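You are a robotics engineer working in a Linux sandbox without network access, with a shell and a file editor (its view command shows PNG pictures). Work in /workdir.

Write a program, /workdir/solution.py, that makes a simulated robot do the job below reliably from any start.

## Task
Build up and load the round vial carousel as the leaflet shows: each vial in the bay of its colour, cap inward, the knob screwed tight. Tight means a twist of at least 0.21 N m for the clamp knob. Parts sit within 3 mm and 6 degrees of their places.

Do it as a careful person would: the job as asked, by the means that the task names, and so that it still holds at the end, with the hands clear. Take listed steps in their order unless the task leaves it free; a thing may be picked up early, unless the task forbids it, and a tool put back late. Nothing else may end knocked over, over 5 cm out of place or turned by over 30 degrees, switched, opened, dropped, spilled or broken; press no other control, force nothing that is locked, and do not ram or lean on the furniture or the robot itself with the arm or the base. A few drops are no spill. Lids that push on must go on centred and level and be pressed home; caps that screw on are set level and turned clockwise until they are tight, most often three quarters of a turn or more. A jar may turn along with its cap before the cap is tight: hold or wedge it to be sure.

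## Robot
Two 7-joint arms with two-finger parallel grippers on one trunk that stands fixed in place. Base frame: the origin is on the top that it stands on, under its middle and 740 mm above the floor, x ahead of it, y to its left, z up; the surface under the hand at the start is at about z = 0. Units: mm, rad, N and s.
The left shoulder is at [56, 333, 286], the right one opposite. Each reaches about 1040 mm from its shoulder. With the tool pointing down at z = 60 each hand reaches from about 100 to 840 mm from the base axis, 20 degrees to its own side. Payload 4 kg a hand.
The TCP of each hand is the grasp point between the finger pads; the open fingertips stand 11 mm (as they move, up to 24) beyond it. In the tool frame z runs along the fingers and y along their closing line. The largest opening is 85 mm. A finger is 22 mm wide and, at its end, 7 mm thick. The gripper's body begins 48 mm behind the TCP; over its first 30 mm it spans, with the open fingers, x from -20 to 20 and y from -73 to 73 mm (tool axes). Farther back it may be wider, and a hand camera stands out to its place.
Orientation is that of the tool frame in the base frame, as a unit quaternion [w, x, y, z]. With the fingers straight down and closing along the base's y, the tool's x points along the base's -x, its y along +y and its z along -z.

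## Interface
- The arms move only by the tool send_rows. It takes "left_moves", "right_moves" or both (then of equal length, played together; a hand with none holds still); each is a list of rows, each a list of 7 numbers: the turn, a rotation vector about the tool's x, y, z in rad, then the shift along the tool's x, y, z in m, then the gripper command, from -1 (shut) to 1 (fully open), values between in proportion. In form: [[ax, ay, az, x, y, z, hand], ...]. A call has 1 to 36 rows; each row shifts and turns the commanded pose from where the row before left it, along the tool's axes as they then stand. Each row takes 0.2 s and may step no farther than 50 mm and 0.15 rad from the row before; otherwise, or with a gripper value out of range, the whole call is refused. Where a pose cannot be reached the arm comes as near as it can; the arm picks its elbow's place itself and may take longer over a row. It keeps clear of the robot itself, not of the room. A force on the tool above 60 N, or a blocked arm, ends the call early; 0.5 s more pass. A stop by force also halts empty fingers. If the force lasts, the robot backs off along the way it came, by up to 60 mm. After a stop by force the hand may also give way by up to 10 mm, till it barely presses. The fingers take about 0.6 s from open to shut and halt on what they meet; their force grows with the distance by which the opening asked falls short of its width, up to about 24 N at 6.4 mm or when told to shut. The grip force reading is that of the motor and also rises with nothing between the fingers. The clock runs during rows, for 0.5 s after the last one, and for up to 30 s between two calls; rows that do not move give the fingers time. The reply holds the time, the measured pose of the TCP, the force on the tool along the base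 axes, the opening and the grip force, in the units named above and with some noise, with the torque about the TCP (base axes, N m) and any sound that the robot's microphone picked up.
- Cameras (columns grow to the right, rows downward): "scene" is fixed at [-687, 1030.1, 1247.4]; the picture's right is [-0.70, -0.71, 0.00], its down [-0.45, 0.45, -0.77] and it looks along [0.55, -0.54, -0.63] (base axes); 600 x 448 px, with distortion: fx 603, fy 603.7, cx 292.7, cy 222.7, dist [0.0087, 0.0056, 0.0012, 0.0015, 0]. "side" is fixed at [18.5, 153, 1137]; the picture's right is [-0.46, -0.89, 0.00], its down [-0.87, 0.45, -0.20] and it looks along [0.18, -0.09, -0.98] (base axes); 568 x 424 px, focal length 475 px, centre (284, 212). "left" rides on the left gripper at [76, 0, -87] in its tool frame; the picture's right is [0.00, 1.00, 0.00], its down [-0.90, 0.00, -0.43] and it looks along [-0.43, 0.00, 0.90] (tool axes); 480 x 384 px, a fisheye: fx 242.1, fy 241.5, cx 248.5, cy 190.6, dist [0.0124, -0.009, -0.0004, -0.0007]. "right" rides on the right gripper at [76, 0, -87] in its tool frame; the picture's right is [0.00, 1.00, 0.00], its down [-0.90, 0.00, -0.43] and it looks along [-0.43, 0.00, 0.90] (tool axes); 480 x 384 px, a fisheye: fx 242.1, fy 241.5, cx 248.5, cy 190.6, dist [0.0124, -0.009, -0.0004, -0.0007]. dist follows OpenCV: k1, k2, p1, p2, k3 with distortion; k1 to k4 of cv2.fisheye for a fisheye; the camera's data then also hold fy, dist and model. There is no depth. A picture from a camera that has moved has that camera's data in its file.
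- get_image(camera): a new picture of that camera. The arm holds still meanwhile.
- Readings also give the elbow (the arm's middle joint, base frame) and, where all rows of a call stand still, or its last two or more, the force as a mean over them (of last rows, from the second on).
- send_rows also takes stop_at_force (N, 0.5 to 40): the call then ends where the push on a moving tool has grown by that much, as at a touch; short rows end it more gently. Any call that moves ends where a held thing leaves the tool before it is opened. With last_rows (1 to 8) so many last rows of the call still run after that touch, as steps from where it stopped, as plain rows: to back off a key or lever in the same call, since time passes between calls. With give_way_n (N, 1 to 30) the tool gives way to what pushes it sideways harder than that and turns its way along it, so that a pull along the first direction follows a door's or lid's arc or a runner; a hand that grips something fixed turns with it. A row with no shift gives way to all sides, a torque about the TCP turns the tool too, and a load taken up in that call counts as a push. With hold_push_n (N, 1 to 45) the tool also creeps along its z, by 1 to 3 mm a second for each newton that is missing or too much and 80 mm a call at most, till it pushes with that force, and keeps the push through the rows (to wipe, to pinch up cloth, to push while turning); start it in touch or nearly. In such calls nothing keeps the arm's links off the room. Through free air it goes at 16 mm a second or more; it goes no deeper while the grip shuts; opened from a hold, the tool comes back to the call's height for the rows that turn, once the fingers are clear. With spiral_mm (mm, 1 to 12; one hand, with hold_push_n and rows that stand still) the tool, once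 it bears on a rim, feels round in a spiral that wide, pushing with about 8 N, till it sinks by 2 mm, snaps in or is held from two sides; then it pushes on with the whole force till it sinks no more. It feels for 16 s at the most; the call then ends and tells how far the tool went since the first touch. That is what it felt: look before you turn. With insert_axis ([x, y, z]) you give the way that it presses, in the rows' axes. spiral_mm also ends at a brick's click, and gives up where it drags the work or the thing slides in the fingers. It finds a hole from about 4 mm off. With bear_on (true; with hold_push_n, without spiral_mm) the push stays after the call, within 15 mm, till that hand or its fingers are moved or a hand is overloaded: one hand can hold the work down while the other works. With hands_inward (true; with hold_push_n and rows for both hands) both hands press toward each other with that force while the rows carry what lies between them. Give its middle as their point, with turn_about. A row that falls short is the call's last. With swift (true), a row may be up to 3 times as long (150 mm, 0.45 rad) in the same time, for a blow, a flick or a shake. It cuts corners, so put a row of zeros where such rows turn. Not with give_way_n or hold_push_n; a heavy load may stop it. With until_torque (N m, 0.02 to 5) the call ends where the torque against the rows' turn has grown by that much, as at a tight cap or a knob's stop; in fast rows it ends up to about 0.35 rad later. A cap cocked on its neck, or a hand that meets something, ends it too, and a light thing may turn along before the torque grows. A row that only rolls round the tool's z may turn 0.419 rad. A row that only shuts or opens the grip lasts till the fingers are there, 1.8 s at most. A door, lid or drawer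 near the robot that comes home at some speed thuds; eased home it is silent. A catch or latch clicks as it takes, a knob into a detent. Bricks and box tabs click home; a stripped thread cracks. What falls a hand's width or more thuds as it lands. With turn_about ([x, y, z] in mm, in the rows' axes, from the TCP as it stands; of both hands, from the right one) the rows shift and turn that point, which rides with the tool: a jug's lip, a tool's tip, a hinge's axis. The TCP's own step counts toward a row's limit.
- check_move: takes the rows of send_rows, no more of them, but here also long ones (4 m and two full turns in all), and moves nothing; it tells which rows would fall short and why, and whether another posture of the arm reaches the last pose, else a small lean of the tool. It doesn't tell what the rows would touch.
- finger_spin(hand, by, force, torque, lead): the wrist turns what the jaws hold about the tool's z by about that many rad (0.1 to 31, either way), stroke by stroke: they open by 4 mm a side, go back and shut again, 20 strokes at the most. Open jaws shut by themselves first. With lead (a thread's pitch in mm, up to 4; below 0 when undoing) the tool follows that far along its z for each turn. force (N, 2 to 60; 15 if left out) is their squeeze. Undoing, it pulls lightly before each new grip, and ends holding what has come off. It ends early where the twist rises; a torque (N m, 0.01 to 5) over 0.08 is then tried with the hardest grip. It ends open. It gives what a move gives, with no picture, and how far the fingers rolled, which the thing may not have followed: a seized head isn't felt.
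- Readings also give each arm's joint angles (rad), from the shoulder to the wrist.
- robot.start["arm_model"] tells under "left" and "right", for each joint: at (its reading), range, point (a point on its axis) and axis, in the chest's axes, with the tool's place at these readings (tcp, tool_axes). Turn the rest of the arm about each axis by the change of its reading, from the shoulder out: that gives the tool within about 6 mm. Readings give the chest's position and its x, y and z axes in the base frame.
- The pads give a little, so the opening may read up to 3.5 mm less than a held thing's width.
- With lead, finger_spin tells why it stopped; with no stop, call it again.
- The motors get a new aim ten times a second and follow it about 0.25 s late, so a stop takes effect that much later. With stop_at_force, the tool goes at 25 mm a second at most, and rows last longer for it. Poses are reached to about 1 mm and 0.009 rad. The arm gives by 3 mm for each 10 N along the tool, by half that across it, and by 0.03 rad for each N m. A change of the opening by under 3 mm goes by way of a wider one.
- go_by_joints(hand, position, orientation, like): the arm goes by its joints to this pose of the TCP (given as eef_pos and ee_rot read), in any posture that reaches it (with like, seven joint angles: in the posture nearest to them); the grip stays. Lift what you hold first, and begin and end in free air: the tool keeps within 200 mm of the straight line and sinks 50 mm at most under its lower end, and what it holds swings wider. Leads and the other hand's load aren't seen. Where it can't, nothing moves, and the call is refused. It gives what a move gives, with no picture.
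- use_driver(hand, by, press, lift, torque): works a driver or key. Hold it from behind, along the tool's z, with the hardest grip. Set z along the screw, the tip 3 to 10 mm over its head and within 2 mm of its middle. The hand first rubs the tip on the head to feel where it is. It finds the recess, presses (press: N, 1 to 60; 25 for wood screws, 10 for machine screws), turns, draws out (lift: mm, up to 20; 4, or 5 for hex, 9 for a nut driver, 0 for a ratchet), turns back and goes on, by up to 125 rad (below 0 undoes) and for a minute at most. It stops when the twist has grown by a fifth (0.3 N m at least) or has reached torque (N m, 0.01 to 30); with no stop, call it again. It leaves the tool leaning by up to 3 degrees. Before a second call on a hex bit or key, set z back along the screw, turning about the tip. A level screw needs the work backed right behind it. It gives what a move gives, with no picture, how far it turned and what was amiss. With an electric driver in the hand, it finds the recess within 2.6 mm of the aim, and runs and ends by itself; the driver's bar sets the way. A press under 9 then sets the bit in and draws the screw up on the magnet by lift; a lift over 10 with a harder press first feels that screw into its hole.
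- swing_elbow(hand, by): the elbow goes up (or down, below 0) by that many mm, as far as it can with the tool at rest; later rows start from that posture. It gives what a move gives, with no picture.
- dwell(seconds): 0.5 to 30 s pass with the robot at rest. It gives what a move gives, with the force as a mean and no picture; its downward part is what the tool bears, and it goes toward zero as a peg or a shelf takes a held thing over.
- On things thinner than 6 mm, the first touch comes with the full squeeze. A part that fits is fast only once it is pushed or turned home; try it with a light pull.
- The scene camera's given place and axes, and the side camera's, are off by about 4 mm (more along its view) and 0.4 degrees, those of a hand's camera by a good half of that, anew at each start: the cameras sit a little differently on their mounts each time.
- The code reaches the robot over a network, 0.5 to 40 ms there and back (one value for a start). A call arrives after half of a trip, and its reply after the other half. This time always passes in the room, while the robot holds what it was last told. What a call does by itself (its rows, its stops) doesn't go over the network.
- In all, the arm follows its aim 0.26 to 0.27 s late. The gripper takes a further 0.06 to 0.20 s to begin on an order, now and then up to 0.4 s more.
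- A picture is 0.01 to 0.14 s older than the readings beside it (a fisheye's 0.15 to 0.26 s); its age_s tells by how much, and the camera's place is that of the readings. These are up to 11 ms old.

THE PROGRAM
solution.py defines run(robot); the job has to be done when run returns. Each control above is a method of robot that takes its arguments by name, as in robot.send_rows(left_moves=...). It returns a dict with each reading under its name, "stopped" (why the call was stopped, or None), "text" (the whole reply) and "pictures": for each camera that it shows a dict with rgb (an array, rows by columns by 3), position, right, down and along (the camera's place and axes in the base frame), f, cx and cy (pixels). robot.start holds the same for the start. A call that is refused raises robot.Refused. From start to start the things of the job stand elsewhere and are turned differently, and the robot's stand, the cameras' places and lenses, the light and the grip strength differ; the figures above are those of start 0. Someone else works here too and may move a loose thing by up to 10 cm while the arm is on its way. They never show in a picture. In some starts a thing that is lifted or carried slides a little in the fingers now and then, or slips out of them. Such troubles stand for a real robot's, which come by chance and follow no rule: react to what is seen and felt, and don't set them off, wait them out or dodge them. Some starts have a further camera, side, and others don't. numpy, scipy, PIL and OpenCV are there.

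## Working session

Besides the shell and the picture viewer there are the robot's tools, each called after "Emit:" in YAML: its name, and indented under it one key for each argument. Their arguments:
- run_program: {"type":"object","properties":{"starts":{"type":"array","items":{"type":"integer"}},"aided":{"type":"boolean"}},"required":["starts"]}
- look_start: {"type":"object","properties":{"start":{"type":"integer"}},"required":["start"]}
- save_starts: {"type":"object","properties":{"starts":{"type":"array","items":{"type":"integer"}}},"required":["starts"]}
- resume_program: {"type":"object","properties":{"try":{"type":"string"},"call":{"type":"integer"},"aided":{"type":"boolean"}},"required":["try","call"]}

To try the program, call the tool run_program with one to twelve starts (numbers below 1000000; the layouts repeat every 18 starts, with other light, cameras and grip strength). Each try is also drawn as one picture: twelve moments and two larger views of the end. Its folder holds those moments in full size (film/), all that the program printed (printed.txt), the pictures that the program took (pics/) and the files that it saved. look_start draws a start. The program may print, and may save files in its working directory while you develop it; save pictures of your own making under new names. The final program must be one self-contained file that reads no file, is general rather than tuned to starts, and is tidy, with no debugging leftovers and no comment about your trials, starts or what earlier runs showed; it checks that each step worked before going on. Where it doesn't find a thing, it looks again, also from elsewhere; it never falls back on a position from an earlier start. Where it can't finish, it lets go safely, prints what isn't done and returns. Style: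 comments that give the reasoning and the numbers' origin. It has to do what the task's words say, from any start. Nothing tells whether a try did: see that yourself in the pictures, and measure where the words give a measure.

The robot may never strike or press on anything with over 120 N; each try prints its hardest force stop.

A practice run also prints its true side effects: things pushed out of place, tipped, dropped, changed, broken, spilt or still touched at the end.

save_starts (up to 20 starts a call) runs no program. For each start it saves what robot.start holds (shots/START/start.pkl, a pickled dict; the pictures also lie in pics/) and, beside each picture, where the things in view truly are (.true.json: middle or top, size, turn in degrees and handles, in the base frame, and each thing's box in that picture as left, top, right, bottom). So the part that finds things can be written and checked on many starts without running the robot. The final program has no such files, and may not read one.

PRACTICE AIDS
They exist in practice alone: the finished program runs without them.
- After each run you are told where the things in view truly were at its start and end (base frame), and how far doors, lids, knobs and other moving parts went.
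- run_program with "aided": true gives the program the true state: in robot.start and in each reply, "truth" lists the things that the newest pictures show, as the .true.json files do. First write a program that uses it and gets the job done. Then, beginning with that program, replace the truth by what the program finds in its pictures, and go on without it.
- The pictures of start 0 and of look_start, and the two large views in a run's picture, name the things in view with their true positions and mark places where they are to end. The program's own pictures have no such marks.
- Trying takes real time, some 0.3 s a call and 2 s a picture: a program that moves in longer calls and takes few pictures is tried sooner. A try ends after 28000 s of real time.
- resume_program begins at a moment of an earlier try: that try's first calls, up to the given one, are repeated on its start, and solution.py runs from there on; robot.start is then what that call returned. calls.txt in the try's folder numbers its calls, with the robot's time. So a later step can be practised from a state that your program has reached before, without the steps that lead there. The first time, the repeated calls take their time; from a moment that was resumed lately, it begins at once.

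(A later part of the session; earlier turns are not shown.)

```bash
cd /workdir && cat prog/i_job.py; cat src/dev_log.py
```

```text
# ---------------------------------------------------------------------------------------------
# The job
# ---------------------------------------------------------------------------------------------

LIGHT, FIRM = 4.0, 7.0  # N: to feel with, and to push home; the loose disc moves at about 8 N sideways
THREAD = 7.0  # mm that the knob goes down on its thread
TIGHT = 0.33  # N m: the 0.21 that is asked for, and half as much again for the reading's error


class Job:
    def __init__(self, robot):
        self.cell = Cell(robot)
        self.planner = Planner(self.cell)

    def sight(self, arm, part):
        """Measure the part from where the hand is."""
        cell, giver, view = self.cell, self.cell.other(arm), arm.look()
        if giver.load:
            fingers = moved(giver.tool, hand_solids(giver.width))
            pose, rating = locate(part.kind, part.pose, [view], 7, 0, fingers, (3, 3, 2, 0.02, 0.02, 0.02), view.pose)
            return pose if rating > SURE else part.pose  # else the other arm's readings have to do
        racks = [solid for rack in cell.loose(RACK) for solid in rack.solids()]
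        pose, rating = locate(part.kind, part.pose, [view], 6, 0.1 * (part.kind is not KNOB), racks)
        if rating < 0.75 * SURE:  # so close by, the hand's shadow and its mirror image lower the rating
            raise Gone("is no longer in its place", part, [part.middle], [part.pose], moved=True)
        return pose

    def close_on(self, arm, part, grip):
        """Look at the part from two distances, and grip it."""
        if abs(arm.opening - grip.opening) > 0.1:
            arm.set_opening(grip.opening)
        self.cell.go(arm, posture(arm.side, part.pose @ grip.pose @ shift(z=-HOVER)))
        outline = carry(inverse(grip.pose), part.kind.edges[:, :3])
        depth = fingertip(grip.opening) - outline[np.abs(outline[:, 0]) < 25, 2].min()  # of the fingers past it
        tool = self.sight(arm, part) @ grip.pose
        if not arm.reaches(tool @ shift(z=-depth - 10), tool):
            raise Trouble(f"the {arm.side} arm can't reach the {part.kind.name} that way")
        try:
            blocked = arm.slide(tool @ shift(z=-depth - 10), pace=12)
            tool = self.sight(arm, part) @ grip.pose
            blocked = blocked or self.reach_in(arm, grip, tool, depth)
            if not blocked:
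                arm.grip = grip
                arm.set_opening(0)
            if blocked or not arm.holding:
                arm.set_opening(grip.opening)
                raise Gone("was not caught by the fingers", part, [part.middle], [part.pose])
        except Trouble:
            arm.slide(arm.tool @ shift(z=-HOVER), pace=12)
            raise
        # The pads centre the part and square it up; only its place along them remains as it was seen.
        off = (inverse(tool) @ arm.tool)[:3, 3]
        arm.load, arm.held = part, shift(-off[0], 0, -off[2]) @ inverse(grip.pose)

    @staticmethod
    def reach_in(arm, grip, tool, depth):
        """Put the open fingers round a part. Tells whether something was in their way.

        For a shallow grip they feel for what the part lies on, and then back off by as much as they
        will grow in shutting.
        """
        if not grip.shallow:
            return arm.slide(tool @ shift(z=-depth - 4), tool, pace=4, stop_at_force=6)
        growth = fingertip(grip.width) - fingertip(grip.opening)
        if not arm.slide(tool @ shift(z=-depth - 4), tool @ shift(z=-2), pace=3, stop_at_force=4):
            arm.slide(tool @ shift(z=growth + 1.5), pace=0.8, stop_at_force=3)
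        short = growth - (inverse(tool) @ arm.tool)[2, 3]
        arm.slide(tool @ shift(z=-short - 0.2))
        return short > 4

    def lift(self, arm):
        rest = lift_of(arm.load) - 12
        if arm.slide(shift(z=12) @ arm.aim, pace=4) or arm.slide(shift(z=rest) @ arm.aim, pace=12):
            raise Trouble(f"the {arm.load.kind.name} could not be lifted")
        self.check_load(arm)

    def hand_over(self, leg):
        cell, giver = self.cell, self.cell.other(leg.arm)
        part = giver.load
        cell.go(giver, posture(giver.side, leg.place @ inverse(giver.held)))
        self.check_load(giver)
        self.close_on(leg.arm, part, leg.grip)
        self.let_go(giver, 1.0)
        cell.park(giver)

    @staticmethod
    def check_load(arm):
        if not arm.holding:
            raise Trouble(f"the {arm.load.kind.name} has slipped")

    def touch_down(self, arm, pose, depth):
        """Lower the held part through a pose till it touches something, `depth` below it at most."""
        tool = pose @ inverse(arm.held)
        arm.slide(shift(z=arm.aim[2, 3] - tool[2, 3]) @ tool, pace=3)
        if not arm.slide(shift(z=9) @ tool, pace=5, stop_at_force=5):  # it may have slid down in the fingers
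            arm.slide(shift(z=-depth) @ tool, pace=1.5, stop_at_force=3.5)
        arm.press(LIGHT)
        self.check_load(arm)

    @staticmethod
    def scrape(arm, way, distance):
        """Draw the part over the face that it rests on. Tells whether it dropped or met a wall.
        The arm's joints stick for the first 1 to 3 mm, so it is the measured way that counts."""
        start = arm.tool[:3, 3]
        for _ in range(math.ceil((distance + 4) / 0.8)):
            arm.press(LIGHT, shift(*0.8 * way) @ arm.aim)
            gone = arm.tool[:3, 3] - start
            if gone[2] < -1.8 or np.dot(arm.reading("ft_force"), way) < -1.3 * LIGHT:
                return True
            if gone @ way > distance:
                break
        return False

    def slot_in(self, arm, goal, rim):
        """Put a fin or an end stop into its slot, corner first.

        The slots leave 0.3 mm a side, less than the arm's scatter. So the part is tipped till one
        corner is 4.5 mm the lower, and that is set down 3.5 mm beside the slot and 2.7 mm short of
        its end. Drawn across, the corner drops in; drawn along, the other one follows.
        A miss tells which way the part has slid in the fingers, and the next try allows for that.
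        """
        half = arm.load.kind.solids[0][1][0]
        corner, tip = shift(half), turn("y", 4.5 / (2 * half))
        along = goal[:3, 0]
        across = goal[:3, 1] * np.sign((self.cell.disc[:3, 3] - goal[:3, 3]) @ goal[:3, 1])

        def sunk():
            return rim - (arm.tool @ arm.held @ corner)[2, 3]

        start = shift(*-3.5 * across - 2.7 * along + (0, 0, rim - goal[2, 3])) @ goal
        self.touch_down(arm, start @ corner @ tip @ inverse(corner), 8)
        if sunk() < -14:  # its rear end is on top of a fin
            arm.held = arm.held @ shift(-2.5)
            return False
        # An early touch tells how far it has slid down in the fingers.
        arm.held = inverse(arm.tool) @ shift(z=min(sunk(), 0)) @ arm.tool @ arm.held
        if sunk() < 3 and not self.scrape(arm, across, 6):  # the corner is past the slot's end
            arm.held = arm.held @ shift(2.5)
            return False
        if sunk() < 7.5:  # the slot is 10 deep
            self.scrape(arm, along, 8)
        pivot = arm.held @ corner
        arm.press(LIGHT, arm.aim @ pivot @ inverse(tip) @ inverse(pivot))
        arm.press(FIRM)
        return (arm.tool @ arm.held)[2, 3] < goal[2, 3] + 2.5

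    def lay_in(self, arm, goal):
        """Lay a vial into its pocket, which is 2 mm longer. Its cap is set on the pocket's inner
        rim, where there is room to err, and it is drawn outwards till the cap drops by 2.8 mm."""
        self.touch_down(arm, goal @ shift(2.5), 4)
        return (arm.tool @ arm.held)[2, 3] < goal[2, 3] + 10 and self.scrape(arm, -goal[:3, 0], 7)

    def put_over(self, arm, goal, rim):
        """Put the collar or the spider over the post, or the knob on its stud."""
        def height():
            return (arm.tool @ arm.held)[2, 3] - goal[2, 3]

        self.touch_down(arm, shift(z=rim - goal[2, 3]) @ goal, rim - goal[2, 3] + 3)
        if height() > rim - goal[2, 3] + 9:
            return False
        if height() > 2:
            arm.press(FIRM, spiral_mm=3)
        for _ in range(5):  # where it rubs, it creeps down by about 7 mm a call
            before = height()
            arm.press(FIRM)
            if height() > before - 0.5:
                break
        return height() < 7  # it may have slid down in the fingers by that much

    def lower(self, arm, seat):
        """Lower the held part into its seat. Tells whether it went all the way in."""
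        goal = self.cell.disc @ seat.pose
        if seat.kind in (FIN, STOP):
            return self.slot_in(arm, goal, seat.rim)
        if seat.kind.axle == "x":
            return self.lay_in(arm, goal)
        return self.put_over(arm, shift(z=THREAD * (seat.kind is KNOB)) @ goal, seat.rim)

    @staticmethod
    def let_go(arm, spread=RELEASE):
        arm.load = None
        arm.set_opening(arm.grip.width + spread * arm.grip.gap)
        arm.slide(arm.tool @ shift(z=-25), pace=6)
        arm.slide(arm.aim @ shift(z=25 - HOVER), pace=15)

    def fit(self, arm, seat):
        """Bring the held part over its seat, measure the disc from there, and lower the part."""
        cell = self.cell
        for _ in range(4):
            over = shift(z=seat.above - seat.pose[2, 3]) @ cell.disc @ seat.pose @ inverse(arm.held)
            if gap_between(over, arm.tool) > 12:
                cell.go(arm, posture(arm.side, over))
            self.check_load(arm)
            if not cell.see_disc([arm.look()]):
                cell.find_disc()
                continue
            if self.lower(arm, seat):
                return
            arm.slide(shift(z=over[2, 3] - arm.tool[2, 3]) @ arm.tool, pace=8)
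        raise Trouble(f"the {seat.name} would not go in")

    def set_down(self, arm, pose):
        """Stand the held part on the table. It may have slid in the fingers, so the last 25 mm are felt."""
        part, tool = arm.load, pose @ inverse(arm.held)
        self.cell.park(self.cell.other(arm))
        self.cell.go(arm, posture(arm.side, shift(z=CARRY) @ tool))
        self.check_load(arm)
        arm.slide(shift(z=25) @ tool, pace=12)
        arm.slide(shift(z=-6) @ tool, pace=2, stop_at_force=3.5)
        self.let_go(arm, 1.0)
        part.pose, part.fallen = pose, False

    def carry_out(self, move):
        cell, part, first, arm = self.cell, move.part, move.legs[0], move.legs[-1].arm
        cell.park(cell.other(first.arm))
        # A knob that is on its stud already may have caught the thread, and must not be pulled.
        in_place = part.kind is KNOB and apart(part.pose, cell.disc) < 3 and part.pose[2, 2] > 0.98
        self.close_on(first.arm, part, first.grip)
        if not in_place:
            self.lift(first.arm)
        for leg in move.legs[1:]:
            self.hand_over(leg)
        arm.held = arm.held @ move.like
        arm.grip = replace(arm.grip, pose=inverse(move.like) @ arm.grip.pose)
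        if not move.seat:
            self.set_down(arm, move.spot)
            return
        if not in_place:
            self.fit(arm, move.seat)
        if part.kind is KNOB:
            self.screw_on(arm)
        else:
            self.let_go(arm)
        part.seat, part.fallen = move.seat, False
        cell.set_disc(cell.disc)

    def bracing(self, arm, sweep):
        """The pose in which the other arm's shut fingertips best press on the disc, between two
        bays and leaning away from the hand that turns the knob."""
        cell, holder = self.cell, self.cell.other(arm)
        solids, choices = cell.solids() + arm.solids(arm.joints) + sweep, []
        for bay, side, lean, yaw in product(BAYS.values(), (55, -55), (0.5, 0.7, -0.5, -0.7), ALL_ROUND):
            corner = 11 * abs(math.sin(lean))  # of the fingertips, which touches first
            place = carry(cell.disc @ bay, np.array([[112.0, side, DISC_TOP + corner]]))[0]
            tool = shift(*place) @ pointing(yaw, lean) @ shift(z=-fingertip(0))
            ends = [posture(holder.side, shift(z=z) @ tool) for z in (6, 45)]
            if all(end is not None for end in ends) and holder.clearance(ends, solids, 0).min() > 2:
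                room = holder.clearance(ends, MAST + arm.solids(arm.joints) + sweep, 0).min()
                limits = (JOINT_RANGE - np.abs(ends)).min()
                choices.append((min(room, 40) + 100 * min(limits, 0.3) - 20 * abs(lean), tool))
        return [tool for _, tool in sorted(choices, key=first_of, reverse=True)]

    def brace(self, arm):
        """Hold the loose disc down with the other hand, so that it can't turn along with the knob.
        15 N at 125 mm from the middle hold several times the knob's twist by friction."""
        cell, holder = self.cell, self.cell.other(arm)
        axis = shift(*arm.tool[:3, 3])
        sweep = [cylinder(85, (40, 90), axis), cylinder(115, (65, 210), axis)]  # of the turning hand
        holder.set_opening(0)
        for tool in self.bracing(arm, sweep)[:5]:
            with attempt():
                cell.go(holder, posture(holder.side, shift(z=45) @ tool), sweep)
                holder.slide(shift(z=-4) @ tool, pace=4, stop_at_force=4)
                if abs(holder.tool[2, 3] - tool[2, 3]) < 3:
                    holder.press(15, bear_on=True)
                    return
                holder.slide(shift(z=45) @ tool, pace=8)
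        print("The other hand found no place to hold the disc; its weight has to do.")

    def screw_on(self, arm):
        """Turn the knob till the twist says that it is tight, and take both hands away.
        The thread has a pitch of 1.25 mm and takes six turns, of which a call makes two or three."""
        cell, holder, knob = self.cell, self.cell.other(arm), arm.load
        self.brace(arm)
        try:
            for _ in range(6):
                stopped = arm.call("finger_spin", hand=arm.side, by=25, force=20, torque=TIGHT, lead=1.25)["stopped"]
                if stopped:
                    break
        finally:
            arm.aim, holder.aim = arm.tool, holder.tool
            holder.slide(shift(z=45) @ holder.tool, pace=8)
            self.let_go(arm)
        cell.park(holder)
        if "torque" not in (stopped or ""):
            raise Gone(f"has not come tight: {stopped}", knob, [knob.middle], [knob.pose])

    def empty_hands(self):
        """Set down what a hand still holds. If a hand has lost its part, tell where that may be."""
        for arm in self.cell.arms:
            if not arm.load:
                continue
            part, last = arm.load, arm.load.middle
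            arm.call("dwell", seconds=1.5)  # fingers that have just lost a part are still shutting
            if arm.width > 0.8:
                self.set_down(arm, self.planner.free_spot(arm))
                continue
            # A move ends where the part leaves the hand; failing that, it fell somewhere on the way.
            arm.load, now = None, arm.tool[:3, 3]
            places = np.linspace(now, last, 1 + int(length(last - now) / 190), endpoint=False)
            return Gone("slipped out of the fingers", part, list(places))
        return None

    def recover(self, trouble):
        """Empty the hands, and find again the part whose place is no longer known."""
        for _ in range(3):
            with attempt():
                trouble = self.empty_hands() or trouble
                break
        else:
            raise Trouble("a hand could not put its part down")
        if isinstance(trouble, Gone):
            holders = self.cell.forget(trouble.part, trouble.moved)
            self.cell.look_again(holders + trouble.places, {trouble.part.kind: trouble.likely})

    def advance(self, seats):
        """Make the next move towards one of the seats, and get over whatever goes wrong in it."""
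        move = pose = None
        try:
            move = self.planner.next_move(seats, [seat for seat in self.cell.open_seats() if seat not in seats])
            pose = move.part.pose
            self.carry_out(move)
        except Trouble as trouble:
            print(f"Trouble: {trouble}")
            if move:
                self.planner.failed(move, pose)
            self.recover(trouble)

    def assemble(self):
        """Do the leaflet's steps in their order, and inspect each before the next."""
        cell, in_vain = self.cell, 0
        while cell.due():
            seats, left = cell.due(), len(cell.open_seats())
            if in_vain > 11:
                raise Trouble(f"the {seats[0].name} could not be put in its place")
            if any(cell.loose(seat.kind) for seat in seats):
                self.advance(seats)
            elif not cell.look_again([]):
                raise Trouble(f"no {seats[0].kind.name} was found")
            if not set(seats) & set(cell.open_seats()):
                cell.inspect(next(step for step in cell.steps if seats[0] in step))
            in_vain = in_vain + 1 if len(cell.open_seats()) >= left else 0

    def finish(self):
        """Leave the hands empty and clear, and tell what isn't done."""
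        cell = self.cell
        with attempt():
            self.empty_hands()
        for arm in cell.arms if cell.things else []:
            with attempt():
                cell.park(arm)
        left = [seat.name for seat in cell.open_seats()]
        print(f"Not done: {', '.join(left)}." if left else "The carousel is loaded and its knob is tight.")


def run(robot):
    job = Job(robot)
    try:
        with attempt():
            job.cell.get_bearings()
            job.cell.take_stock()
            job.assemble()
    finally:
        job.finish()


# ---- development logging ----
import sys, pickle, time, traceback, builtins, functools
np.set_printoptions(precision=1, suppress=True, linewidth=200)
LOG = open('log.txt', 'w')
N = [0, 0.0]
def log(*a):
    LOG.write(' '.join(str(x) for x in a) + '\n'); LOG.flush()
def print(*a):
    builtins.print(f'[{N[0]}]', *a); log('PRINT', *a)
def pz(p): return np.r_[p[:3, 3], np.degrees(yaw_of(p))]
def short(x):
    if isinstance(x, np.ndarray): return (str(pz(x)) + (f'~{np.degrees(np.arccos(np.clip(x[2,2],-1,1))):.0f}' if x[2, 2] < 0.9999 else '')) if x.shape == (4, 4) else str(x) if x.size < 8 else f'arr{x.shape}'
    if isinstance(x, (Kind, Seat)): return x.name
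    if isinstance(x, Thing): return x.kind.name + short(x.pose)
    if isinstance(x, Arm): return x.side
    if isinstance(x, Grip): return f'G(w{x.width} {x.pose[:3,3]} z{x.pose[:3,2]}{" shallow" * x.shallow})'
    if isinstance(x, Leg): return f'{x.arm.side} {short(x.grip)}' + ('' if x.place is None else ' at ' + short(x.place))
    if isinstance(x, Move): return f'Move({short(x.part)} {" >> ".join(short(l) for l in x.legs)} cost {x.cost:.1f} -> {short(x.seat or x.spot)})'
    if isinstance(x, (float, np.floating)): return f'{x:.2f}'
    if isinstance(x, (tuple, list)): return '(' + ' '.join(short(y) for y in x) + ')' if len(x) < 5 else f'list{len(x)}'
    if isinstance(x, (View, Plan, Job, Cell, Planner, dict)): return ''
    return str(x)
class Proxy:
    def __init__(s, r): s.r = r; s.start = r.start; s.Refused = r.Refused
    def __getattr__(s, name):
        def f(**k):
            N[0] += 1
            try: r = getattr(s.r, name)(**k)
            except s.Refused as e: log(f'   #{N[0]} {name} REFUSED {e}'); raise
            side = k.get('hand') or k.get('camera') or ('left' if 'left_moves' in k else 'right')
            o = {a: (len(v) if 'moves' in a else v) for a, v in k.items() if a not in ('position', 'orientation', 'like', 'hand', 'insert_axis')}
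            N[1] = r.get('time', N[1])
            tail = ''
            if name == 'check_move': tail = r['text'][:200].replace('\n', ' | ') if 'fall short' in r['text'] else ''
            elif side in MIRROR and name != 'get_image':
                tail = f"p{np.array(r[side+'_eef_pos'])} F{np.array(r[side+'_ft_force'])} T{np.array(r[side+'_wrist_torque'])*100} w{r[side+'_width']} g{r[side+'_grip_force']}"
                if name == 'finger_spin' or 'hold_push_n' in k or r.get('stopped'): tail += ' | ' + ' | '.join(l for l in r['text'].split('\n') if not l.startswith(('left_', 'right_', 'chest', 'time')))[:400]
                elif 'sound' in r['text']: tail += ' | ' + ' | '.join(l for l in r['text'].split('\n') if 'sound' in l)
            log(f"   #{N[0]} t{N[1]:.0f} {name} {o} {tail}")
            return r
        return f
def trace(owner, name, before=True):
    f = getattr(owner, name) if owner else globals()[name]; static = owner and isinstance(owner.__dict__.get(name), staticmethod)
    @functools.wraps(f)
    def g(*a, **k):
        if before: log(f'> {name}', *[short(x) for x in a])
        t = time.process_time(); r = f(*a, **k)
        if r is not None or not before: log(f'< {name}', *([] if before else [short(x) for x in a[:2]]), '=', short(r), f'cpu{time.process_time()-t:.1f}')
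        return r
    setattr(owner, name, staticmethod(g) if static else g) if owner else globals().__setitem__(name, g)
KINDS = {k.name: k for k in PARTS + [RACK, LEAFLET]}
SHOTS = []
def true_things(readings):
    truth = readings.get('truth') or []
    return truth['things'] if isinstance(truth, dict) else truth
_look = Arm.look
def look(self):
    v = _look(self); v.n = N[0]
    SHOTS.append(dict(n=N[0], side=self.side, mount=self.mount, table=self.table, tool=self.tool, width=self.width, held=self.held, load=self.load and self.load.kind.name, truth=self.readings.get('truth')))
    if self.load:
        c = self.load.middle; t = min(true_things(self.readings), key=lambda t: length(np.array(t['centre']) - c), default=None)
        if t and length(np.array(t['centre']) - c) < 25: log('  HELD', self.load.kind.name, 'off', (np.array(t['centre']) - c) @ self.load.pose[:3, :3], 'tilt', t.get('tilt'), 'yaw', round(t['yaw'] - pz(self.load.pose)[3]) % 90)
    pickle.dump(SHOTS, open('shots.pkl', 'wb'))
    return v
Arm.look = look
STATES = {}
def snapshot(c):
    seats = sum(c.steps, [])
    STATES[N[0]] = dict(disc=c.disc, corner=c.corner, border=c.border, fixed=list(c.fixed), cradle=c.cradle, things=[(t.kind.name, t.pose, seats.index(t.seat) if t.seat else None, t.fallen) for t in c.things],
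                        arms=[(a.aim, a.opening, a.mount, a.table) for a in c.arms])
    pickle.dump(STATES, open('states.pkl', 'wb'))
def restore(c, s):
    seats = sum(c.steps, [])
    c.border = s['border']; c.disc, c.corner, c.fixed, c.cradle = s['disc'], s['corner'], s['fixed'], s['cradle']
    c.things = [Thing(KINDS[n], p, None if k is None else seats[k], f) for n, p, k, f in s['things']]
    for a, v in zip(c.arms, s['arms']): a.aim, a.opening, a.mount, a.table = v
def before(owner, name, hook):
    f = getattr(owner, name)
    def g(*a, **k): hook(*a, **k); return f(*a, **k)
    setattr(owner, name, g)
before(Job, 'carry_out', lambda self, move: (log(f'STATE {N[0]} t{N[1]:.0f}', short(move)), snapshot(self.cell)))
before(Cell, 'look_round', lambda self, *a: snapshot(self))
before(Cell, 'inspect', lambda self, *a: snapshot(self))
def truth_note(self, part):
    t = min(true_things(self.arms[0].readings), key=lambda t: length(np.array(t['centre']) - part.middle), default=None)
    log('FALLEN', short(part), 'middle', part.middle, 'truth', t and (t['name'], t['centre'], t['yaw'], t.get('tilt')))
_accept = Cell.accept
def accept(self, *a):
    n = len(self.things); _accept(self, *a)
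    for part in self.things[n:]: truth_note(self, part)
Cell.accept = accept
_share = outline_share
def outline_share(kind, pose, *a):
    r = _share(kind, pose, *a)
    if sys._getframe(1).f_code.co_name != 'rating_of': log('  INSPECT', kind.name, short(pose), f'{r:.2f}')
    return r
for o, names in ((Job, 'close_on reach_in hand_over lower let_go fit set_down screw_on scrape recover'), (Cell, 'look_round find_disc inspect')):
    for n in names.split(): trace(o, n)
trace(Cell, 'spot', False)
_assemble = Job.assemble
def assemble(self):
    log('STOCK', len(self.cell.things), *[short(t) for t in self.cell.things]); trace(None, 'locate', False); _assemble(self)
Job.assemble = assemble
_see = Cell.see_disc
def see_disc(self, *a):
    r = _see(self, *a); log('  see_disc', r, pz(self.disc)); return r
Cell.see_disc = see_disc
_run = run
def run(robot):
    t = time.time()
    try: _run(Proxy(robot))
    except Exception: log(traceback.format_exc()); builtins.print(traceback.format_exc()[-600:])
    builtins.print(f'calls {N[0]} robot time {N[1]:.0f} real {time.time()-t:.0f}')
```

```bash
cd /workdir && cat lg.sh low.py t44.py; W=190 ./lg.sh 026 1002 240 296
```

```text
#!/bin/bash
# lg.sh run start from to : condensed log between calls
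awk -v a=${3:-0} -v b=${4:-99999} '{ if (match($0,/^   #[0-9]+/)) n=substr($0,5,RLENGTH-4)+0; if (n>=a && n<=b) print }' runs/$(printf %03d $1)_start$2/log.txt | grep -v "get_image\|check_move\|dwell" | sed -e "s/| [a-z]* joints allow a turn[^|]*//" -e "s/; the commanded pose.*//" -e "s/the force on the tool changed by as much as was asked/TOUCH/" -e "s/'left_moves': /L/; s/'right_moves': /R/; s/send_rows //; s/'stop_at_force': /f/; s/'hold_push_n': /push/; s/'spiral_mm': /sp/; s/go_by_joints {}/go/; s/ cpu.*//; s/stopped in row/row/; s/([a-z]* hand): //" | tr -s ' ' | cut -c1-${W:-230}
import sys,re
# low.py RUN START from to : compact trace of the lowering
run,s,a,b=int(sys.argv[1]),sys.argv[2],int(sys.argv[3]),int(sys.argv[4]); n=0; out=''
for l in open(f'/workdir/runs/{run:03d}_start{s}/log.txt',errors='ignore'):
    if l.startswith('   #'): n=int(l.split()[0][1:])
    if not a<=n<=b: continue
    m=re.search(r'p\[([^\]]*)\] F\[([^\]]*)\]',l)
    if m and 'send_rows' in l:
        p=[float(x) for x in m[1].split()]; F=[float(x) for x in m[2].split()]
        if 'hold_push' in l or 'stopped' in l: out+=f"({p[0]:.1f} {p[1]:.1f} {p[2]:.1f}|{F[0]:.0f} {F[1]:.0f} {F[2]:.0f}) "
    elif l.startswith(('> lower','STATE','PRINT')): out+='\n'+f'#{n} '+l.strip()[:150]+' '
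    elif l.startswith(('> scrape',)): out+='\n    '+re.sub(' +',' ',l.strip()[2:])+' '
    elif l.startswith(('< ','  HELD','  see_disc')) and 'locate' not in l: out+=re.sub(' +',' ',l.strip().split('cpu')[0])+' '
print(out)
import re,glob,sys,numpy as np
# every lowering of a fin or stop: first touch, heights after each phase, result
for f in sorted(glob.glob(f'runs/{int(sys.argv[1]):03d}_start*/log.txt')):
    n=0;cur=None;held=''
    for l in open(f,errors='ignore'):
        if l.startswith('   #'): n=int(l.split()[0][1:])
        if 'HELD' in l: held=re.sub(' +',' ',l.split('off')[1].strip())
        if l.startswith('> lower') and ('fin' in l or 'stop' in l): cur=[n,l.split()[3],[]]; z=None
        elif cur:
            m=re.search(r'p\[([^\]]*)\] F\[([^\]]*)\]',l)
            if m and 'hold_push' in l: z=float(m[1].split()[2]); cur[2].append(z) if not cur[2] else None; cnt=cnt+1 if 'cnt' in dir() else 0
            if l.startswith('> scrape'): cnt=0
            if l.startswith('< scrape'): cur[2]+=[f"{l.split()[3][0]}{cnt}",z]
            if l.startswith('< lower'):
                ok=l.split()[3]=='True'; tot=cur[2][0]-z
                if not ok or not 10.8<tot<14.5: print(f[14:18],cur[0],cur[1],cur[2],'end',z,f'sunk {tot:.1f}',ok,held)
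                cur=Noneawk: fatal: cannot open file `runs/022_start1002/log.txt' for reading: No such file or directory
```

```bash
cd /workdir && W=170 ./lg.sh 026 1057 112 152
```

```text
awk: fatal: cannot open file `runs/022_start1057/log.txt' for reading: No such file or directory
```

```bash
cd /workdir && W=170 ./lg.sh 26 1002 243 296; python3 t44.py 26
```

```text
 #243 t463 {L4} p[324.4 734.3 55.5] F[ 0.1 0.4 -0.9] T[-2. 1. 3.] w2.7 g16.9
 #244 t465 {L5} p[323.8 733.7 104.4] F[ 0.4 1.2 -1.5] T[-2. -3. -1.] w2.7 g17.4
> fit left fin at the pink bay
 #245 t469 go p[287.9 614.8 122.2] F[ 0. 0.4 -0.4] T[-2. -1. -1.] w2.7 g17.0
 #246 t471 go p[254.1 496.3 139.3] F[ 0.1 0.2 -0.9] T[ 1. -2. 3.] w2.7 g16.7
 #247 t472 go p[254. 496.2 104.3] F[ 0.3 0.4 -1.1] T[1. 1. 2.] w2.7 g17.2
 HELD fin off [ 0.3 0.3 -0.3] tilt 0 yaw 0
 see_disc True [352.6 463. 0. 0.1]
> lower left fin at the pink bay
 #250 t474 {L2} p[254. 499.8 104.2] F[ 0.6 -0.5 -1.1] T[ 3. 1. -1.] w2.7 g16.9
 #251 t475 {L5, f5} p[255. 499.3 81.5] F[ 0.1 0.6 -1. ] T[-2. 0. 0.] w2.7 g17.4
 #252 t478 {L12, f3.5} p[254.3 498.5 71.8] F[-0.3 0.3 0.4] T[1. 3. 4.] w2.7 g16.8 | row 8 TOUCH
 #253 t479 {L6, push4.0} p[254.4 498.6 71.7] F[-0.2 0.2 3.2] T[-1. 14. -2.] w2.7 g16.4 
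> scrape left [ 0. -1. 0.] 6
 #254 t481 {L7, push4.0} p[254.3 498.1 71.7] F[-0.6 0.8 2.7] T[ 2. 9. -3.] w2.7 g17.2 
 #255 t483 {L8, push4.0} p[254.5 497.7 71.6] F[-0.3 1.7 3.3] T[ 7. 13. -1.] w2.7 g16.8 
 #256 t485 {L7, push4.0} p[254.5 497.2 71.6] F[-0.2 0.7 3.2] T[7. 9. 1.] w2.7 g17.2 
 #257 t487 {L7, push4.0} p[254.8 495.2 68.8] F[ 0.2 -0.5 -0.6] T[ 0. 0. -2.] w2.7 g17.5 
< scrape = True
> scrape left [-1. -0. 0.] 8
 #258 t489 {L7, push4.0} p[254.3 495.8 67. ] F[ 0.5 -0.7 2.7] T[ -2. -12. 0.] w2.7 g17.0 
 #259 t491 {L8, push4.0} p[253.4 496.1 66.8] F[ 1.1 -1.4 2.7] T[ -4. -13. -2.] w2.7 g17.0 
< scrape = True
 #260 t494 {L12, push4.0} p[255.1 496.2 68.1] F[-0.4 -0.5 4.4] T[ 1. -19. 0.] w2.7 g17.0 
 #261 t496 {L6, push7.0} p[254.7 495.7 67.1] F[-0.8 1.2 4.6] T[ 3. -21. 1.] w2.7 g17.7 
< lower = False
 #262 t497 {L5} p[255.1 495.5 101.9] F[ 0.4 -0.3 -0.7] T[ 2. 0. -2.] w2.7 g17.4
 HELD fin off [0.7 0.5 0.5] tilt 3 yaw 0
 see_disc True [352.9 463. 0. 0.2]
> lower left fin at the pink bay
 #265 t500 {L2} p[254.1 499.4 102.3] F[-0.1 -0.2 -1.6] T[-4. -1. 0.] w2.7 g17.1
 #266 t501 {L5, f5} p[253.5 500.3 78.7] F[-0.7 -0.5 -0.2] T[3. 2. 1.] w2.7 g17.1
 #267 t503 {L12, f3.5} p[254.5 500.1 72.9] F[ 0.6 -0.1 0.2] T[ 0. -2. -1.] w2.7 g18.1 | row 6 TOUCH
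 #268 t504 {L6, push4.0} p[254.6 500.1 72.8] F[-0.4 -0.6 3.4] T[-2. 10. -1.] w2.7 g17.2 
> scrape left [ 0. -1. 0.] 6
 #269 t506 {L7, push4.0} p[254.5 499.6 72.8] F[ 0.2 -0.1 3. ] T[ 4. 12. -3.] w2.7 g17.0 
 #270 t508 {L7, push4.0} p[254.6 498.6 72.5] F[-0.3 1.2 3.1] T[ 4. 13. -1.] w2.7 g17.9 
 #271 t510 {L8, push4.0} p[254.7 498. 72.7] F[0.2 0.6 3.7] T[ 2. 12. 0.] w2.7 g16.9 
 #272 t512 {L7, push4.0} p[254.9 497.5 72.4] F[0. 0.8 3.2] T[ 4. 11. -3.] w2.7 g17.0 
 #273 t514 {L7, push4.0} p[253.9 495.3 67.3] F[-0.1 0.2 -0.1] T[-1. -2. -3.] w2.7 g16.5 
< scrape = True
> scrape left [-1. -0. 0.] 8
 #274 t516 {L8, push4.0} p[253.5 495.6 64.5] F[0. 0. 3.4] T[ 2. -17. -1.] w2.7 g17.1 
< scrape = True
 #275 t519 {L12, push4.0} p[256.3 495.4 66. ] F[0. 0.2 3.3] T[ 6. -10. 0.] w2.7 g17.6 
 #276 t521 {L6, push7.0} p[255.9 495.6 64.6] F[-1.4 -0.1 4.8] T[ 0. -13. -2.] w2.7 g16.7 
< lower = False
 #277 t523 {L5} p[255.9 494.5 103.4] F[ 0.3 0.2 -0.8] T[0. 0. 1.] w2.7 g16.8
 HELD fin off [ 0.1 -0.4 2.3] tilt 6 yaw 0
 see_disc True [352.9 463. 0. 0.2]
> lower left fin at the pink bay
 #280 t525 {L2} p[255. 499.6 103.3] F[ 0.7 -0.4 -0.3] T[-3. -1. -2.] w2.7 g17.7
 #281 t526 {L5, f5} p[254.8 499. 80.5] F[ 0.2 -0.6 0.1] T[ 3. -4. -4.] w2.7 g17.2
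 #282 t528 {L12, f3.5} p[254.3 499.4 73.8] F[0.2 0. 0.2] T[0. 1. 1.] w2.7 g17.3 | row 7 TOUCH
 #283 t530 {L6, push4.0} p[254.9 499.3 73.6] F[-0.4 -1.6 3.2] T[ 4. 14. -4.] w2.7 g17.3 
> scrape left [ 0. -1. 0.] 6
 #284 t532 {L8, push4.0} p[254.9 498.3 73.6] F[-0.4 1.3 2.1] T[ 5. 12. -4.] w2.7 g17.0 
 #285 t534 {L7, push4.0} p[254.9 497.7 73.7] F[-0.5 1. 3.7] T[ 4. 12. -2.] w2.7 g16.8 
 #286 t536 {L8, push4.0} p[255. 497.1 73.6] F[0.3 0.9 2.8] T[-1. 12. -2.] w2.7 g17.4 
 #287 t538 {L7, push4.0} p[254.8 495.8 69.5] F[ 0.5 -0.2 -0.4] T[2. 5. 2.] w2.7 g17.8 
< scrape = True
> scrape left [-1. -0. 0.] 8
 #288 t540 {L8, push4.0} p[254. 496.1 63.4] F[ 0.8 -0.1 3.2] T[-3. 13. 2.] w2.7 g17.5 
< scrape = True
 #289 t543 {L12, push4.0} p[256.7 495.8 64.4] F[-1.7 -0.5 3.8] T[ 0. -11. 2.] w2.7 g17.1 
 #290 t545 {L6, push7.0} p[256.5 495.7 63.7] F[-0.3 -0.3 4.8] T[ 1. -13. -3.] w2.7 g17.3 
< lower = True
> let_go left
 #291 t547 {L3} p[256.5 495.8 63.7] F[-0.1 -0.1 0.3] T[-2. 0. 2.] w11.0 g0.1
 #292 t548 {L5} p[261.7 495.5 86.1] F[-0.3 1.4 0.2] T[1. 2. 1.] w11.0 g0.1
 #293 t549 {L3} p[271.3 495.2 131.1] F[-0.1 -0.9 0.3] T[ 2. -1. -1.] w11.0 g0.1
STATE 293 t549 Move(fin[220.6 736.3 5. -92.3] left G(w3 [-1. 0. 38.8] z[ 0.2 0. -1. ]) cost 0.7 -> fin at the pink bay)
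> close_on left fin[220.6 736.3 5. -92.3] G(w3 [-1. 0. 38.8] z[ 0.2 0. -1. ])
 #294 t551 {L3} p[271.3 495.1 130.7] F[-0.8 0.7 0.7] T[-4. 4. 0.] w16.7 g0.0
 #295 t554 go p[220.9 751.3 112.4] F[-0.6 0.1 -0.2] T[-1. -1. 1.] w16.7 g0.1
1001 124 fin [69.5, 'T2', 67.6, 'T2', 65.7] end 67.9 sunk 1.6 False [-9.6 -0.2 -0.1] tilt 0 yaw 0
1001 137 fin [69.9, 'T3', 66.7, 'F10', 64.9] end 67.6 sunk 2.3 False [-10.1 -0.2 -0.6] tilt 0 yaw 0
1001 159 fin [69.8, 'T2', 65.8, 'F9', 64.6] end 67.6 sunk 2.2 False [-9.9 0.3 0.3] tilt 1 yaw 0
1001 179 fin [69.7, 'T4', 65.6, 'F10', 64.5] end 67.3 sunk 2.4 False [-9.7 0.5 -0. ] tilt 1 yaw 0
1001 545 end [70.8, 'F8', 71.0] end 71.0 sunk -0.2 False [ 6.5 0.2 -0.4] tilt 0 yaw 0
1001 560 end [70.9, 'F9', 70.8] end 70.8 sunk 0.1 False [ 4.1 -0. -0.1] tilt 5 yaw 0
1002 249 fin [71.7, 'T4', 68.8, 'T2', 66.8] end 67.1 sunk 4.6 False [ 0.3 0.3 -0.3] tilt 0 yaw 0
1002 264 fin [72.8, 'T5', 67.3, 'T1', 64.5] end 64.6 sunk 8.2 False [0.7 0.5 0.5] tilt 3 yaw 0
1002 279 fin [73.6, 'T4', 69.5, 'T1', 63.4] end 63.7 sunk 9.9 True [ 0.1 -0.4 2.3] tilt 6 yaw 0
1004 258 fin [70.2, 'F8', 70.4] end 70.4 sunk -0.2 False [1.6 0.1 0.1] tilt 0 yaw 0
1013 289 fin [69.4, 'T4', 67.1, 'T1', 65.0] end 67.4 sunk 2.0 False [-0.1 0. -0.5] tilt 0 yaw 0
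1013 373 end [70.3, 'T4', 68.0, 'T1', 65.7] end 67.9 sunk 2.4 False [ 0.1 -0. 0.6] tilt 0 yaw 0
1013 387 end [70.2, 'T3', 67.7, 'T1', 65.8] end 67.9 sunk 2.3 False [0.5 0.2 0.4] tilt 1 yaw 0
1013 433 end [70.6, 'T2', 68.5, 'T1', 66.5] end 68.6 sunk 2.0 False [ 0.6 0.2 -0.2] tilt 0 yaw 0
1029 398 fin [79.4, 'F8', 79.6] end 79.6 sunk -0.2 False [-0.5 0. -8.9] tilt 6 yaw 0
1029 413 fin [79.3, 'F10', 79.3] end 79.3 sunk 0.0 False [-2.5 -0.4 -0.5] tilt 3 yaw 0
1029 430 fin [79.1, 'F9', 78.6] end 78.6 sunk 0.5 False [-5.6 0.2 -1.1] tilt 2 yaw 0
1029 446 fin [78.8, 'F9', 78.7] end 78.7 sunk 0.1 False [-7.9 -0.4 -1.2] tilt 1 yaw 0
1051 151 fin [69.4, 'T4', 67.6, 'F9', 67.2] end 63.8 sunk 5.6 False [ 3.7 -0.3 0.4] tilt 0 yaw 0
1051 173 fin [67.7, 'T6', 65.6, 'F11', 65.3] end 63.4 sunk 4.3 False [ 2.9 -0.3 0.7] tilt 6 yaw 0
1051 199 fin [66.3, 'F10', 65.6] end 64.9 sunk 1.4 False [3.4 0.2 2.2] tilt 6 yaw 0
1051 218 fin [66.3, 'F11', 65.2] end 64.0 sunk 2.3 False [3.7 0.3 2.8] tilt 0 yaw 0
1051 553 fin [72.2, 'T5', 67.5, 'T1', 64.9] end 63.1 sunk 9.1 False [-1.9 0.2 -2. ] tilt 2 yaw 0
1051 704 end [72.3, 'T4', 70.4, 'T1', 68.4] end 70.2 sunk 2.1 False [0.6 0.4 0.5] tilt 1 yaw 0
1051 789 end [82.1, 'F8', 82.0] end 82.0 sunk 0.1 False [-4.1 -0.2 -9. ] tilt 14 yaw 89
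1051 805 end [82.1, 'F8', 81.7] end 81.7 sunk 0.4 False [-7.9 0. 1.1] tilt 13 yaw 89
1051 820 end [104.2] end 104.2 sunk 0.0 False [-10.9 -0. 1. ] tilt 8 yaw 0
1051 826 end [80.3, 'F9', 80.2] end 80.2 sunk 0.1 False [-8. 0.4 1.1] tilt 6 yaw 0
1053 197 fin [69.9, 'T2', 68.0, 'T1', 65.3] end 67.6 sunk 2.3 False [ 1.1 -0.1 -0.6] tilt 0 yaw 0
1054 427 end [90.5] end 90.5 sunk 0.0 False [-4.6 0.3 -0.1] tilt 0 yaw 0
1057 121 fin [70.0, 'T4', 67.9, 'T1', 65.5] end 64.3 sunk 5.7 False [ 0.2 -0. 0. ] tilt 0 yaw 0
1057 135 fin [71.8, 'T4', 62.4] end 61.7 sunk 10.1 True [-0.2 0.1 1.2] tilt 5 yaw 0
1057 573 end [71.0, 'T3', 68.9, 'T1', 66.9] end 68.8 sunk 2.2 False [-0.3 0.1 -0. ] tilt 0 yaw 0
```

```bash
cd /workdir && W=150 ./lg.sh 26 1057 116 150
```

```text
 #116 t243 {L3} p[433.6 356.6 42.2] F[ 0.7 0.9 -0.3] T[ 0. -2. -1.] w2.9 g18.6
 #117 t244 {L4} p[434.4 357. 54.7] F[ 0.1 -0.1 0.5] T[-2. -1. 2.] w2.9 g17.9
 #118 t246 {L5} p[433.9 356.9 103.6] F[-0.7 -1. -0.7] T[ 3. -3. -2.] w2.9 g17.6
> fit left fin at the purple bay
 #119 t258 go p[453.3 95.9 103.5] F[-0.7 0.1 0.1] T[-1. 0. -1.] w2.9 g18.1
 HELD fin off [ 0.2 -0. 0. ] tilt 0 yaw 0
 see_disc True [351.7 63.1 0. 0.2]
> lower left fin at the purple bay
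 #122 t261 {L2} p[452.7 100. 103. ] F[ 0.1 -1. 0. ] T[3. 3. 1.] w2.9 g18.0
 #123 t262 {L5, f5} p[452.8 99.4 79.3] F[ 0.3 0.6 -1.3] T[ 1. 4. -2.] w2.9 g18.5
 #124 t264 {L12, f3.5} p[453.1 99.8 70.2] F[-0.8 0.2 1. ] T[ 0. -3. -3.] w2.9 g17.9 | row 9 TOUCH
 #125 t266 {L6, push4.0} p[452.7 99.9 70. ] F[-0.4 0.4 3.3] T[ 3. -15. 7.] w2.9 g17.8 
> scrape left [ 0. -1. -0.] 6
 #126 t268 {L8, push4.0} p[452.8 99.9 70. ] F[-1. 0.3 3.4] T[ -1. -10. -2.] w2.9 g18.6 
 #127 t270 {L8, push4.0} p[453. 99.3 70. ] F[0.2 0.2 2.2] T[ -2. -17. 2.] w2.9 g18.2 
 #128 t273 {L8, push4.0} p[453.5 98.4 70.1] F[0.1 1.6 2.6] T[ 5. -12. 2.] w2.9 g17.7 
 #129 t275 {L8, push4.0} p[452.4 96.9 67.9] F[-0.5 -0.6 -0.6] T[-4. 4. 2.] w2.9 g18.1 
< scrape = True
> scrape left [1. 0. 0.] 8
 #130 t277 {L7, push4.0} p[453.3 96.6 65.5] F[-0.6 0.2 3.9] T[-1. 16. 0.] w2.9 g17.7 
< scrape = True
 #131 t279 {L11, push4.0} p[451.8 96.7 66.2] F[-0.7 1. 2.4] T[ 3. 15. -1.] w2.9 g18.3 
 #132 t281 {L6, push7.0} p[452.2 96.7 64.3] F[0.9 0.3 4.9] T[-1. 16. 1.] w2.9 g17.9 
< lower = False
 #133 t283 {L5} p[451.9 96.8 100.4] F[ 0.6 -0.2 -1.2] T[ 0. -6. -1.] w2.9 g18.1
 HELD fin off [-0.2 0.1 1.2] tilt 5 yaw 0
 see_disc True [351.6 62.8 0. 0.1]
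> lower left fin at the purple bay
 #136 t284 {L1} p[452.7 100. 100. ] F[-0.5 0.8 -0.6] T[ 0. 0. -1.] w2.9 g18.4
 #137 t286 {L5, f5} p[452.3 100.1 77. ] F[-0.3 0.6 -1.1] T[-4. -4. 3.] w2.9 g17.9
 #138 t288 {L12, f3.5} p[451.7 100.6 71.7] F[ 0. -0.6 0.4] T[-2. 0. -1.] w2.9 g18.4 | row 6 TOUCH
 #139 t290 {L6, push4.0} p[452.4 100. 71.8] F[-1.5 -0.2 4.6] T[ 3. -9. 3.] w2.9 g17.5 
> scrape left [ 0. -1. -0.] 6
 #140 t292 {L8, push4.0} p[452.4 98.8 71.7] F[-1.3 0.2 3.2] T[ 1. -8. 2.] w2.9 g18.3 
 #141 t294 {L7, push4.0} p[452.3 98.1 71.7] F[-1.2 0. 5. ] T[ 4. -13. 1.] w2.9 g17.7 
 #142 t296 {L7, push4.0} p[452.6 97.7 71.7] F[-0.2 0.9 2.5] T[ 8. -6. 4.] w2.9 g18.5 
 #143 t297 {L7, push4.0} p[451.8 96.8 62.4] F[ 0.1 -0.2 -0.9] T[-3. -3. 2.] w2.9 g17.8 
< scrape = True
 #144 t300 {L12, push4.0} p[450.2 96.5 63.4] F[1.6 0.6 4.3] T[ 2. 14. -1.] w2.9 g18.1 
 #145 t302 {L6, push7.0} p[450.6 96.7 61.7] F[1.9 0.9 4.4] T[ 2. 18. -2.] w2.9 g18.3 
< lower = True
> let_go left
 #146 t304 {L3} p[450.5 96.7 61.8] F[ 0.3 0. -1.2] T[ 1. -1. -1.] w11.0 g0.0
 #147 t305 {L5} p[450.7 96.4 84.4] F[-0.2 0.3 -0.2] T[-1. -2. 0.] w11.0 g0.3
 #148 t306 {L3} p[451.1 96.2 129.4] F[-0.3 -0.6 0.2] T[-1. 1. 0.] w11.0 g0.1
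STATE 148 t306 Move(fin[331.6 357.4 5. -89.3] left G(w3 [ 2. 0. 37.1] z[ 0. 0. -1.]) cost 0.8 -> fin at the orange bay)
> close_on left fin[331.6 357.4 5. -89.3] G(w3 [ 2. 0. 37.1] z[ 0. 0. -1.])
 #149 t310 {L3} p[451. 96.1 129.8] F[1.1 0. 0.1] T[ 0. -4. -1.] w16.9 g0.0
 #150 t322 go p[331.3 355.8 112.5] F[ 0.9 0.4 -0.7] T[0. 2. 2.] w16.9 g0.0
```

```bash
cd /workdir && W=130 ./lg.sh 26 1051 149 200 | awk '{print}' | cut -c1-120
```

```text
 #149 t293 go p[453.1 196.3 102.2] F[-0.1 -1.1 -1.4] T[ 0. -2. 0.] w2.9 g15.8
 HELD fin off [ 3.7 -0.3 0.4] tilt 0 yaw 0
 see_disc True [353.2 163.5 0. 0.1]
> lower left fin at the purple bay
 #152 t295 {L2} p[453.6 199.8 102.3] F[-0.8 0.5 -0.7] T[-3. 2. 2.] w2.9 g15.1
 #153 t297 {L5, f5} p[453.3 200.1 78.2] F[ 0.2 -0.4 0. ] T[2. 2. 0.] w2.9 g15.2
 #154 t299 {L12, f3.5} p[452.9 199.8 70. ] F[ 0.3 0.2 -0.3] T[ 1. -2. 1.] w2.9 g15.1 | row 8 TOUCH
 #155 t301 {L6, push4.0} p[454. 199.8 69.4] F[-0.1 -0.8 1.7] T[ -2. -12. 0.] w2.9 g15.6 
> scrape left [ 0. -1. -0.] 6
 #156 t303 {L8, push4.0} p[453.4 199.4 68.6] F[-1.7 0.2 4.4] T[ 5. -15. -1.] w2.9 g15.0 
 #157 t305 {L7, push4.0} p[453.3 198.3 68.4] F[0. 1.5 3.4] T[ 5. -11. 6.] w3.4 g14.9 
 #158 t307 {L7, push4.0} p[453. 197.3 67.7] F[-0.4 0.1 3.6] T[ 4. -10. 2.] w2.7 g14.9 
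 #159 t309 {L7, push4.0} p[453.1 197.3 67.6] F[0.3 0.6 2.9] T[ 4. -10. 1.] w2.7 g14.9 
< scrape = True
> scrape left [1. 0. 0.] 8
 #160 t311 {L8, push4.0} p[453.6 196.7 67.6] F[-1.7 1.6 2.9] T[ 3. -5. 2.] w2.7 g15.2 
 #161 t313 {L8, push4.0} p[454.8 196.5 67.4] F[ 0. -0.8 2.8] T[ 0. -10. 2.] w2.7 g14.9 
 #162 t315 {L8, push4.0} p[456.1 196.4 67.4] F[-0.9 -0.8 4.5] T[ 0. -7. -3.] w2.7 g14.6 
 #163 t317 {L8, push4.0} p[456.2 196.5 67.4] F[-0.7 0.3 3.5] T[ 1. -10. -2.] w2.7 g14.4 
 #164 t319 {L8, push4.0} p[457.6 196.6 67.4] F[-0.1 0.2 2.9] T[ 4. -13. -7.] w2.7 g15.0 
 #165 t321 {L8, push4.0} p[458.6 196.4 67.1] F[-0.5 -0.4 2.6] T[ 1. -7. -1.] w2.7 g15.0 
 #166 t324 {L8, push4.0} p[459.7 196.7 67.2] F[-0.4 0.1 3.8] T[ 3. -5. -2.] w2.7 g15.2 
 #167 t326 {L7, push4.0} p[459.8 196.7 67.2] F[-0.2 0.8 3.9] T[ 4. -8. -1.] w2.7 g15.0 
 #168 t327 {L7, push4.0} p[461.3 196.6 67.2] F[-0.7 0.2 5. ] T[ 2. -8. 4.] w2.7 g14.9 
< scrape = False
 #169 t330 {L11, push4.0} p[459. 196.2 65.6] F[-1.1 0.5 3.6] T[ 1. -10. 2.] w2.7 g15.4 
 #170 t332 {L6, push7.0} p[458.8 196.3 63.8] F[-2. 0.6 5. ] T[ 0. -9. 0.] w2.7 g15.4 
< lower = False
 #171 t333 {L5} p[460. 196.3 100.3] F[0.4 0.6 0.1] T[ 0. 1. -2.] w2.7 g15.1
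 HELD fin off [ 2.9 -0.3 0.7] tilt 6 yaw 0
 see_disc True [353.2 163.3 0. 0. ]
> lower left fin at the purple bay
 #174 t336 {L3} p[454.8 200.8 99.9] F[ 0.3 1.2 -0.8] T[0. 1. 0.] w2.7 g15.2
 #175 t337 {L5, f5} p[454.8 200.4 76.9] F[-0.5 0.3 -0.2] T[ 0. -2. 2.] w2.7 g14.7
 #176 t340 {L12, f3.5} p[454.9 200.3 68. ] F[-0.1 -0.4 0.5] T[ 0. 3. -1.] w2.7 g15.1 | row 9 TOUCH
 #177 t341 {L6, push4.0} p[455.1 200.5 67.7] F[0. 0.3 3.8] T[ 0. 18. -1.] w2.7 g15.4 
> scrape left [ 0. -1. -0.] 6
 #178 t343 {L7, push4.0} p[455.5 200.2 67.2] F[ 0.9 -0.1 3.2] T[ 2. 9. -4.] w2.7 g15.5 
 #179 t345 {L7, push4.0} p[456. 199.1 66.5] F[0.6 0.9 4.8] T[ 0. 11. -5.] w2.7 g15.7 
 #180 t347 {L7, push4.0} p[455.7 198.5 66.4] F[0.3 1.9 2.3] T[ 5. 10. -5.] w2.7 g15.0 
 #181 t349 {L7, push4.0} p[455.5 198. 66.3] F[-0.3 1.4 2.8] T[ 5. 7. -2.] w2.7 g15.1 
 #182 t351 {L7, push4.0} p[455.7 196.6 66.2] F[0.9 1.1 3.2] T[ 0. -10. 2.] w2.7 g15.5 
 #183 t353 {L7, push4.0} p[455.6 195.9 65.6] F[0.3 0.4 2.3] T[ -1. -11. -1.] w2.7 g15.5 
< scrape = True
> scrape left [1. 0. 0.] 8
 #184 t355 {L8, push4.0} p[456. 195.6 65.4] F[-1.5 1.2 3.7] T[ 4. -11. 3.] w2.7 g15.3 
 #185 t357 {L8, push4.0} p[457.3 195.6 65.3] F[-1.1 1.6 4.1] T[ 3. -6. -4.] w2.7 g14.7 
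 #186 t359 {L7, push4.0} p[457.5 195.6 65.3] F[-0.1 -0.2 3.2] T[ 4. -7. -7.] w2.7 g15.9 
 #187 t361 {L8, push4.0} p[458.7 195.6 65.4] F[-2. 0.3 3. ] T[-4. -9. 2.] w2.7 g15.6 
 #188 t363 {L8, push4.0} p[459.9 195.6 65.2] F[ 0.5 -0.5 3.1] T[ -2. -12. 0.] w2.7 g14.9 
 #189 t365 {L7, push4.0} p[460. 195.6 65.2] F[-0.5 0.6 3.7] T[ 3. -9. 1.] w2.7 g14.9 
 #190 t367 {L7, push4.0} p[461.1 195.6 65.5] F[-2. -0.5 3.4] T[ 1. -5. 1.] w2.7 g15.4 
 #191 t369 {L8, push4.0} p[461.4 195.7 65.5] F[-0.6 -1.3 3.6] T[-1. -6. 3.] w2.7 g15.3 
 #192 t372 {L8, push4.0} p[462.6 196. 65.4] F[-0.9 -1.1 3. ] T[ 0. -1. -1.] w2.7 g15.2 
 #193 t374 {L8, push4.0} p[463.6 195.6 65.3] F[-1. 0.2 2.4] T[-1. -8. -4.] w2.7 g15.5 
 #194 t376 {L7, push4.0} p[464.8 195.6 65.3] F[ 0.2 -0.2 2.2] T[-1. -8. 0.] w2.7 g15.5 
< scrape = False
 #195 t378 {L11, push4.0} p[462.5 195.6 63.9] F[-0.4 -0.2 1.2] T[ 0. -6. 2.] w2.7 g15.2 
 #196 t380 {L6, push7.0} p[462.7 195.7 63.4] F[-2.5 1.2 5.4] T[ 1. -7. 3.] w2.7 g14.9 
< lower = False
 #197 t382 {L5} p[463.4 195. 99.6] F[ 1.2 -0.1 -0.9] T[7. 2. 5.] w2.7 g15.2
 HELD fin off [3.4 0.2 2.2] tilt 6 yaw 0
 see_disc True [353.3 163.3 0. -0.1]
> lower left fin at the purple bay
 #200 t384 {L4} p[454.8 199.3 99.5] F[ 0.4 0.8 -0.2] T[-2. -1. -1.] w2.7 g15.0
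```

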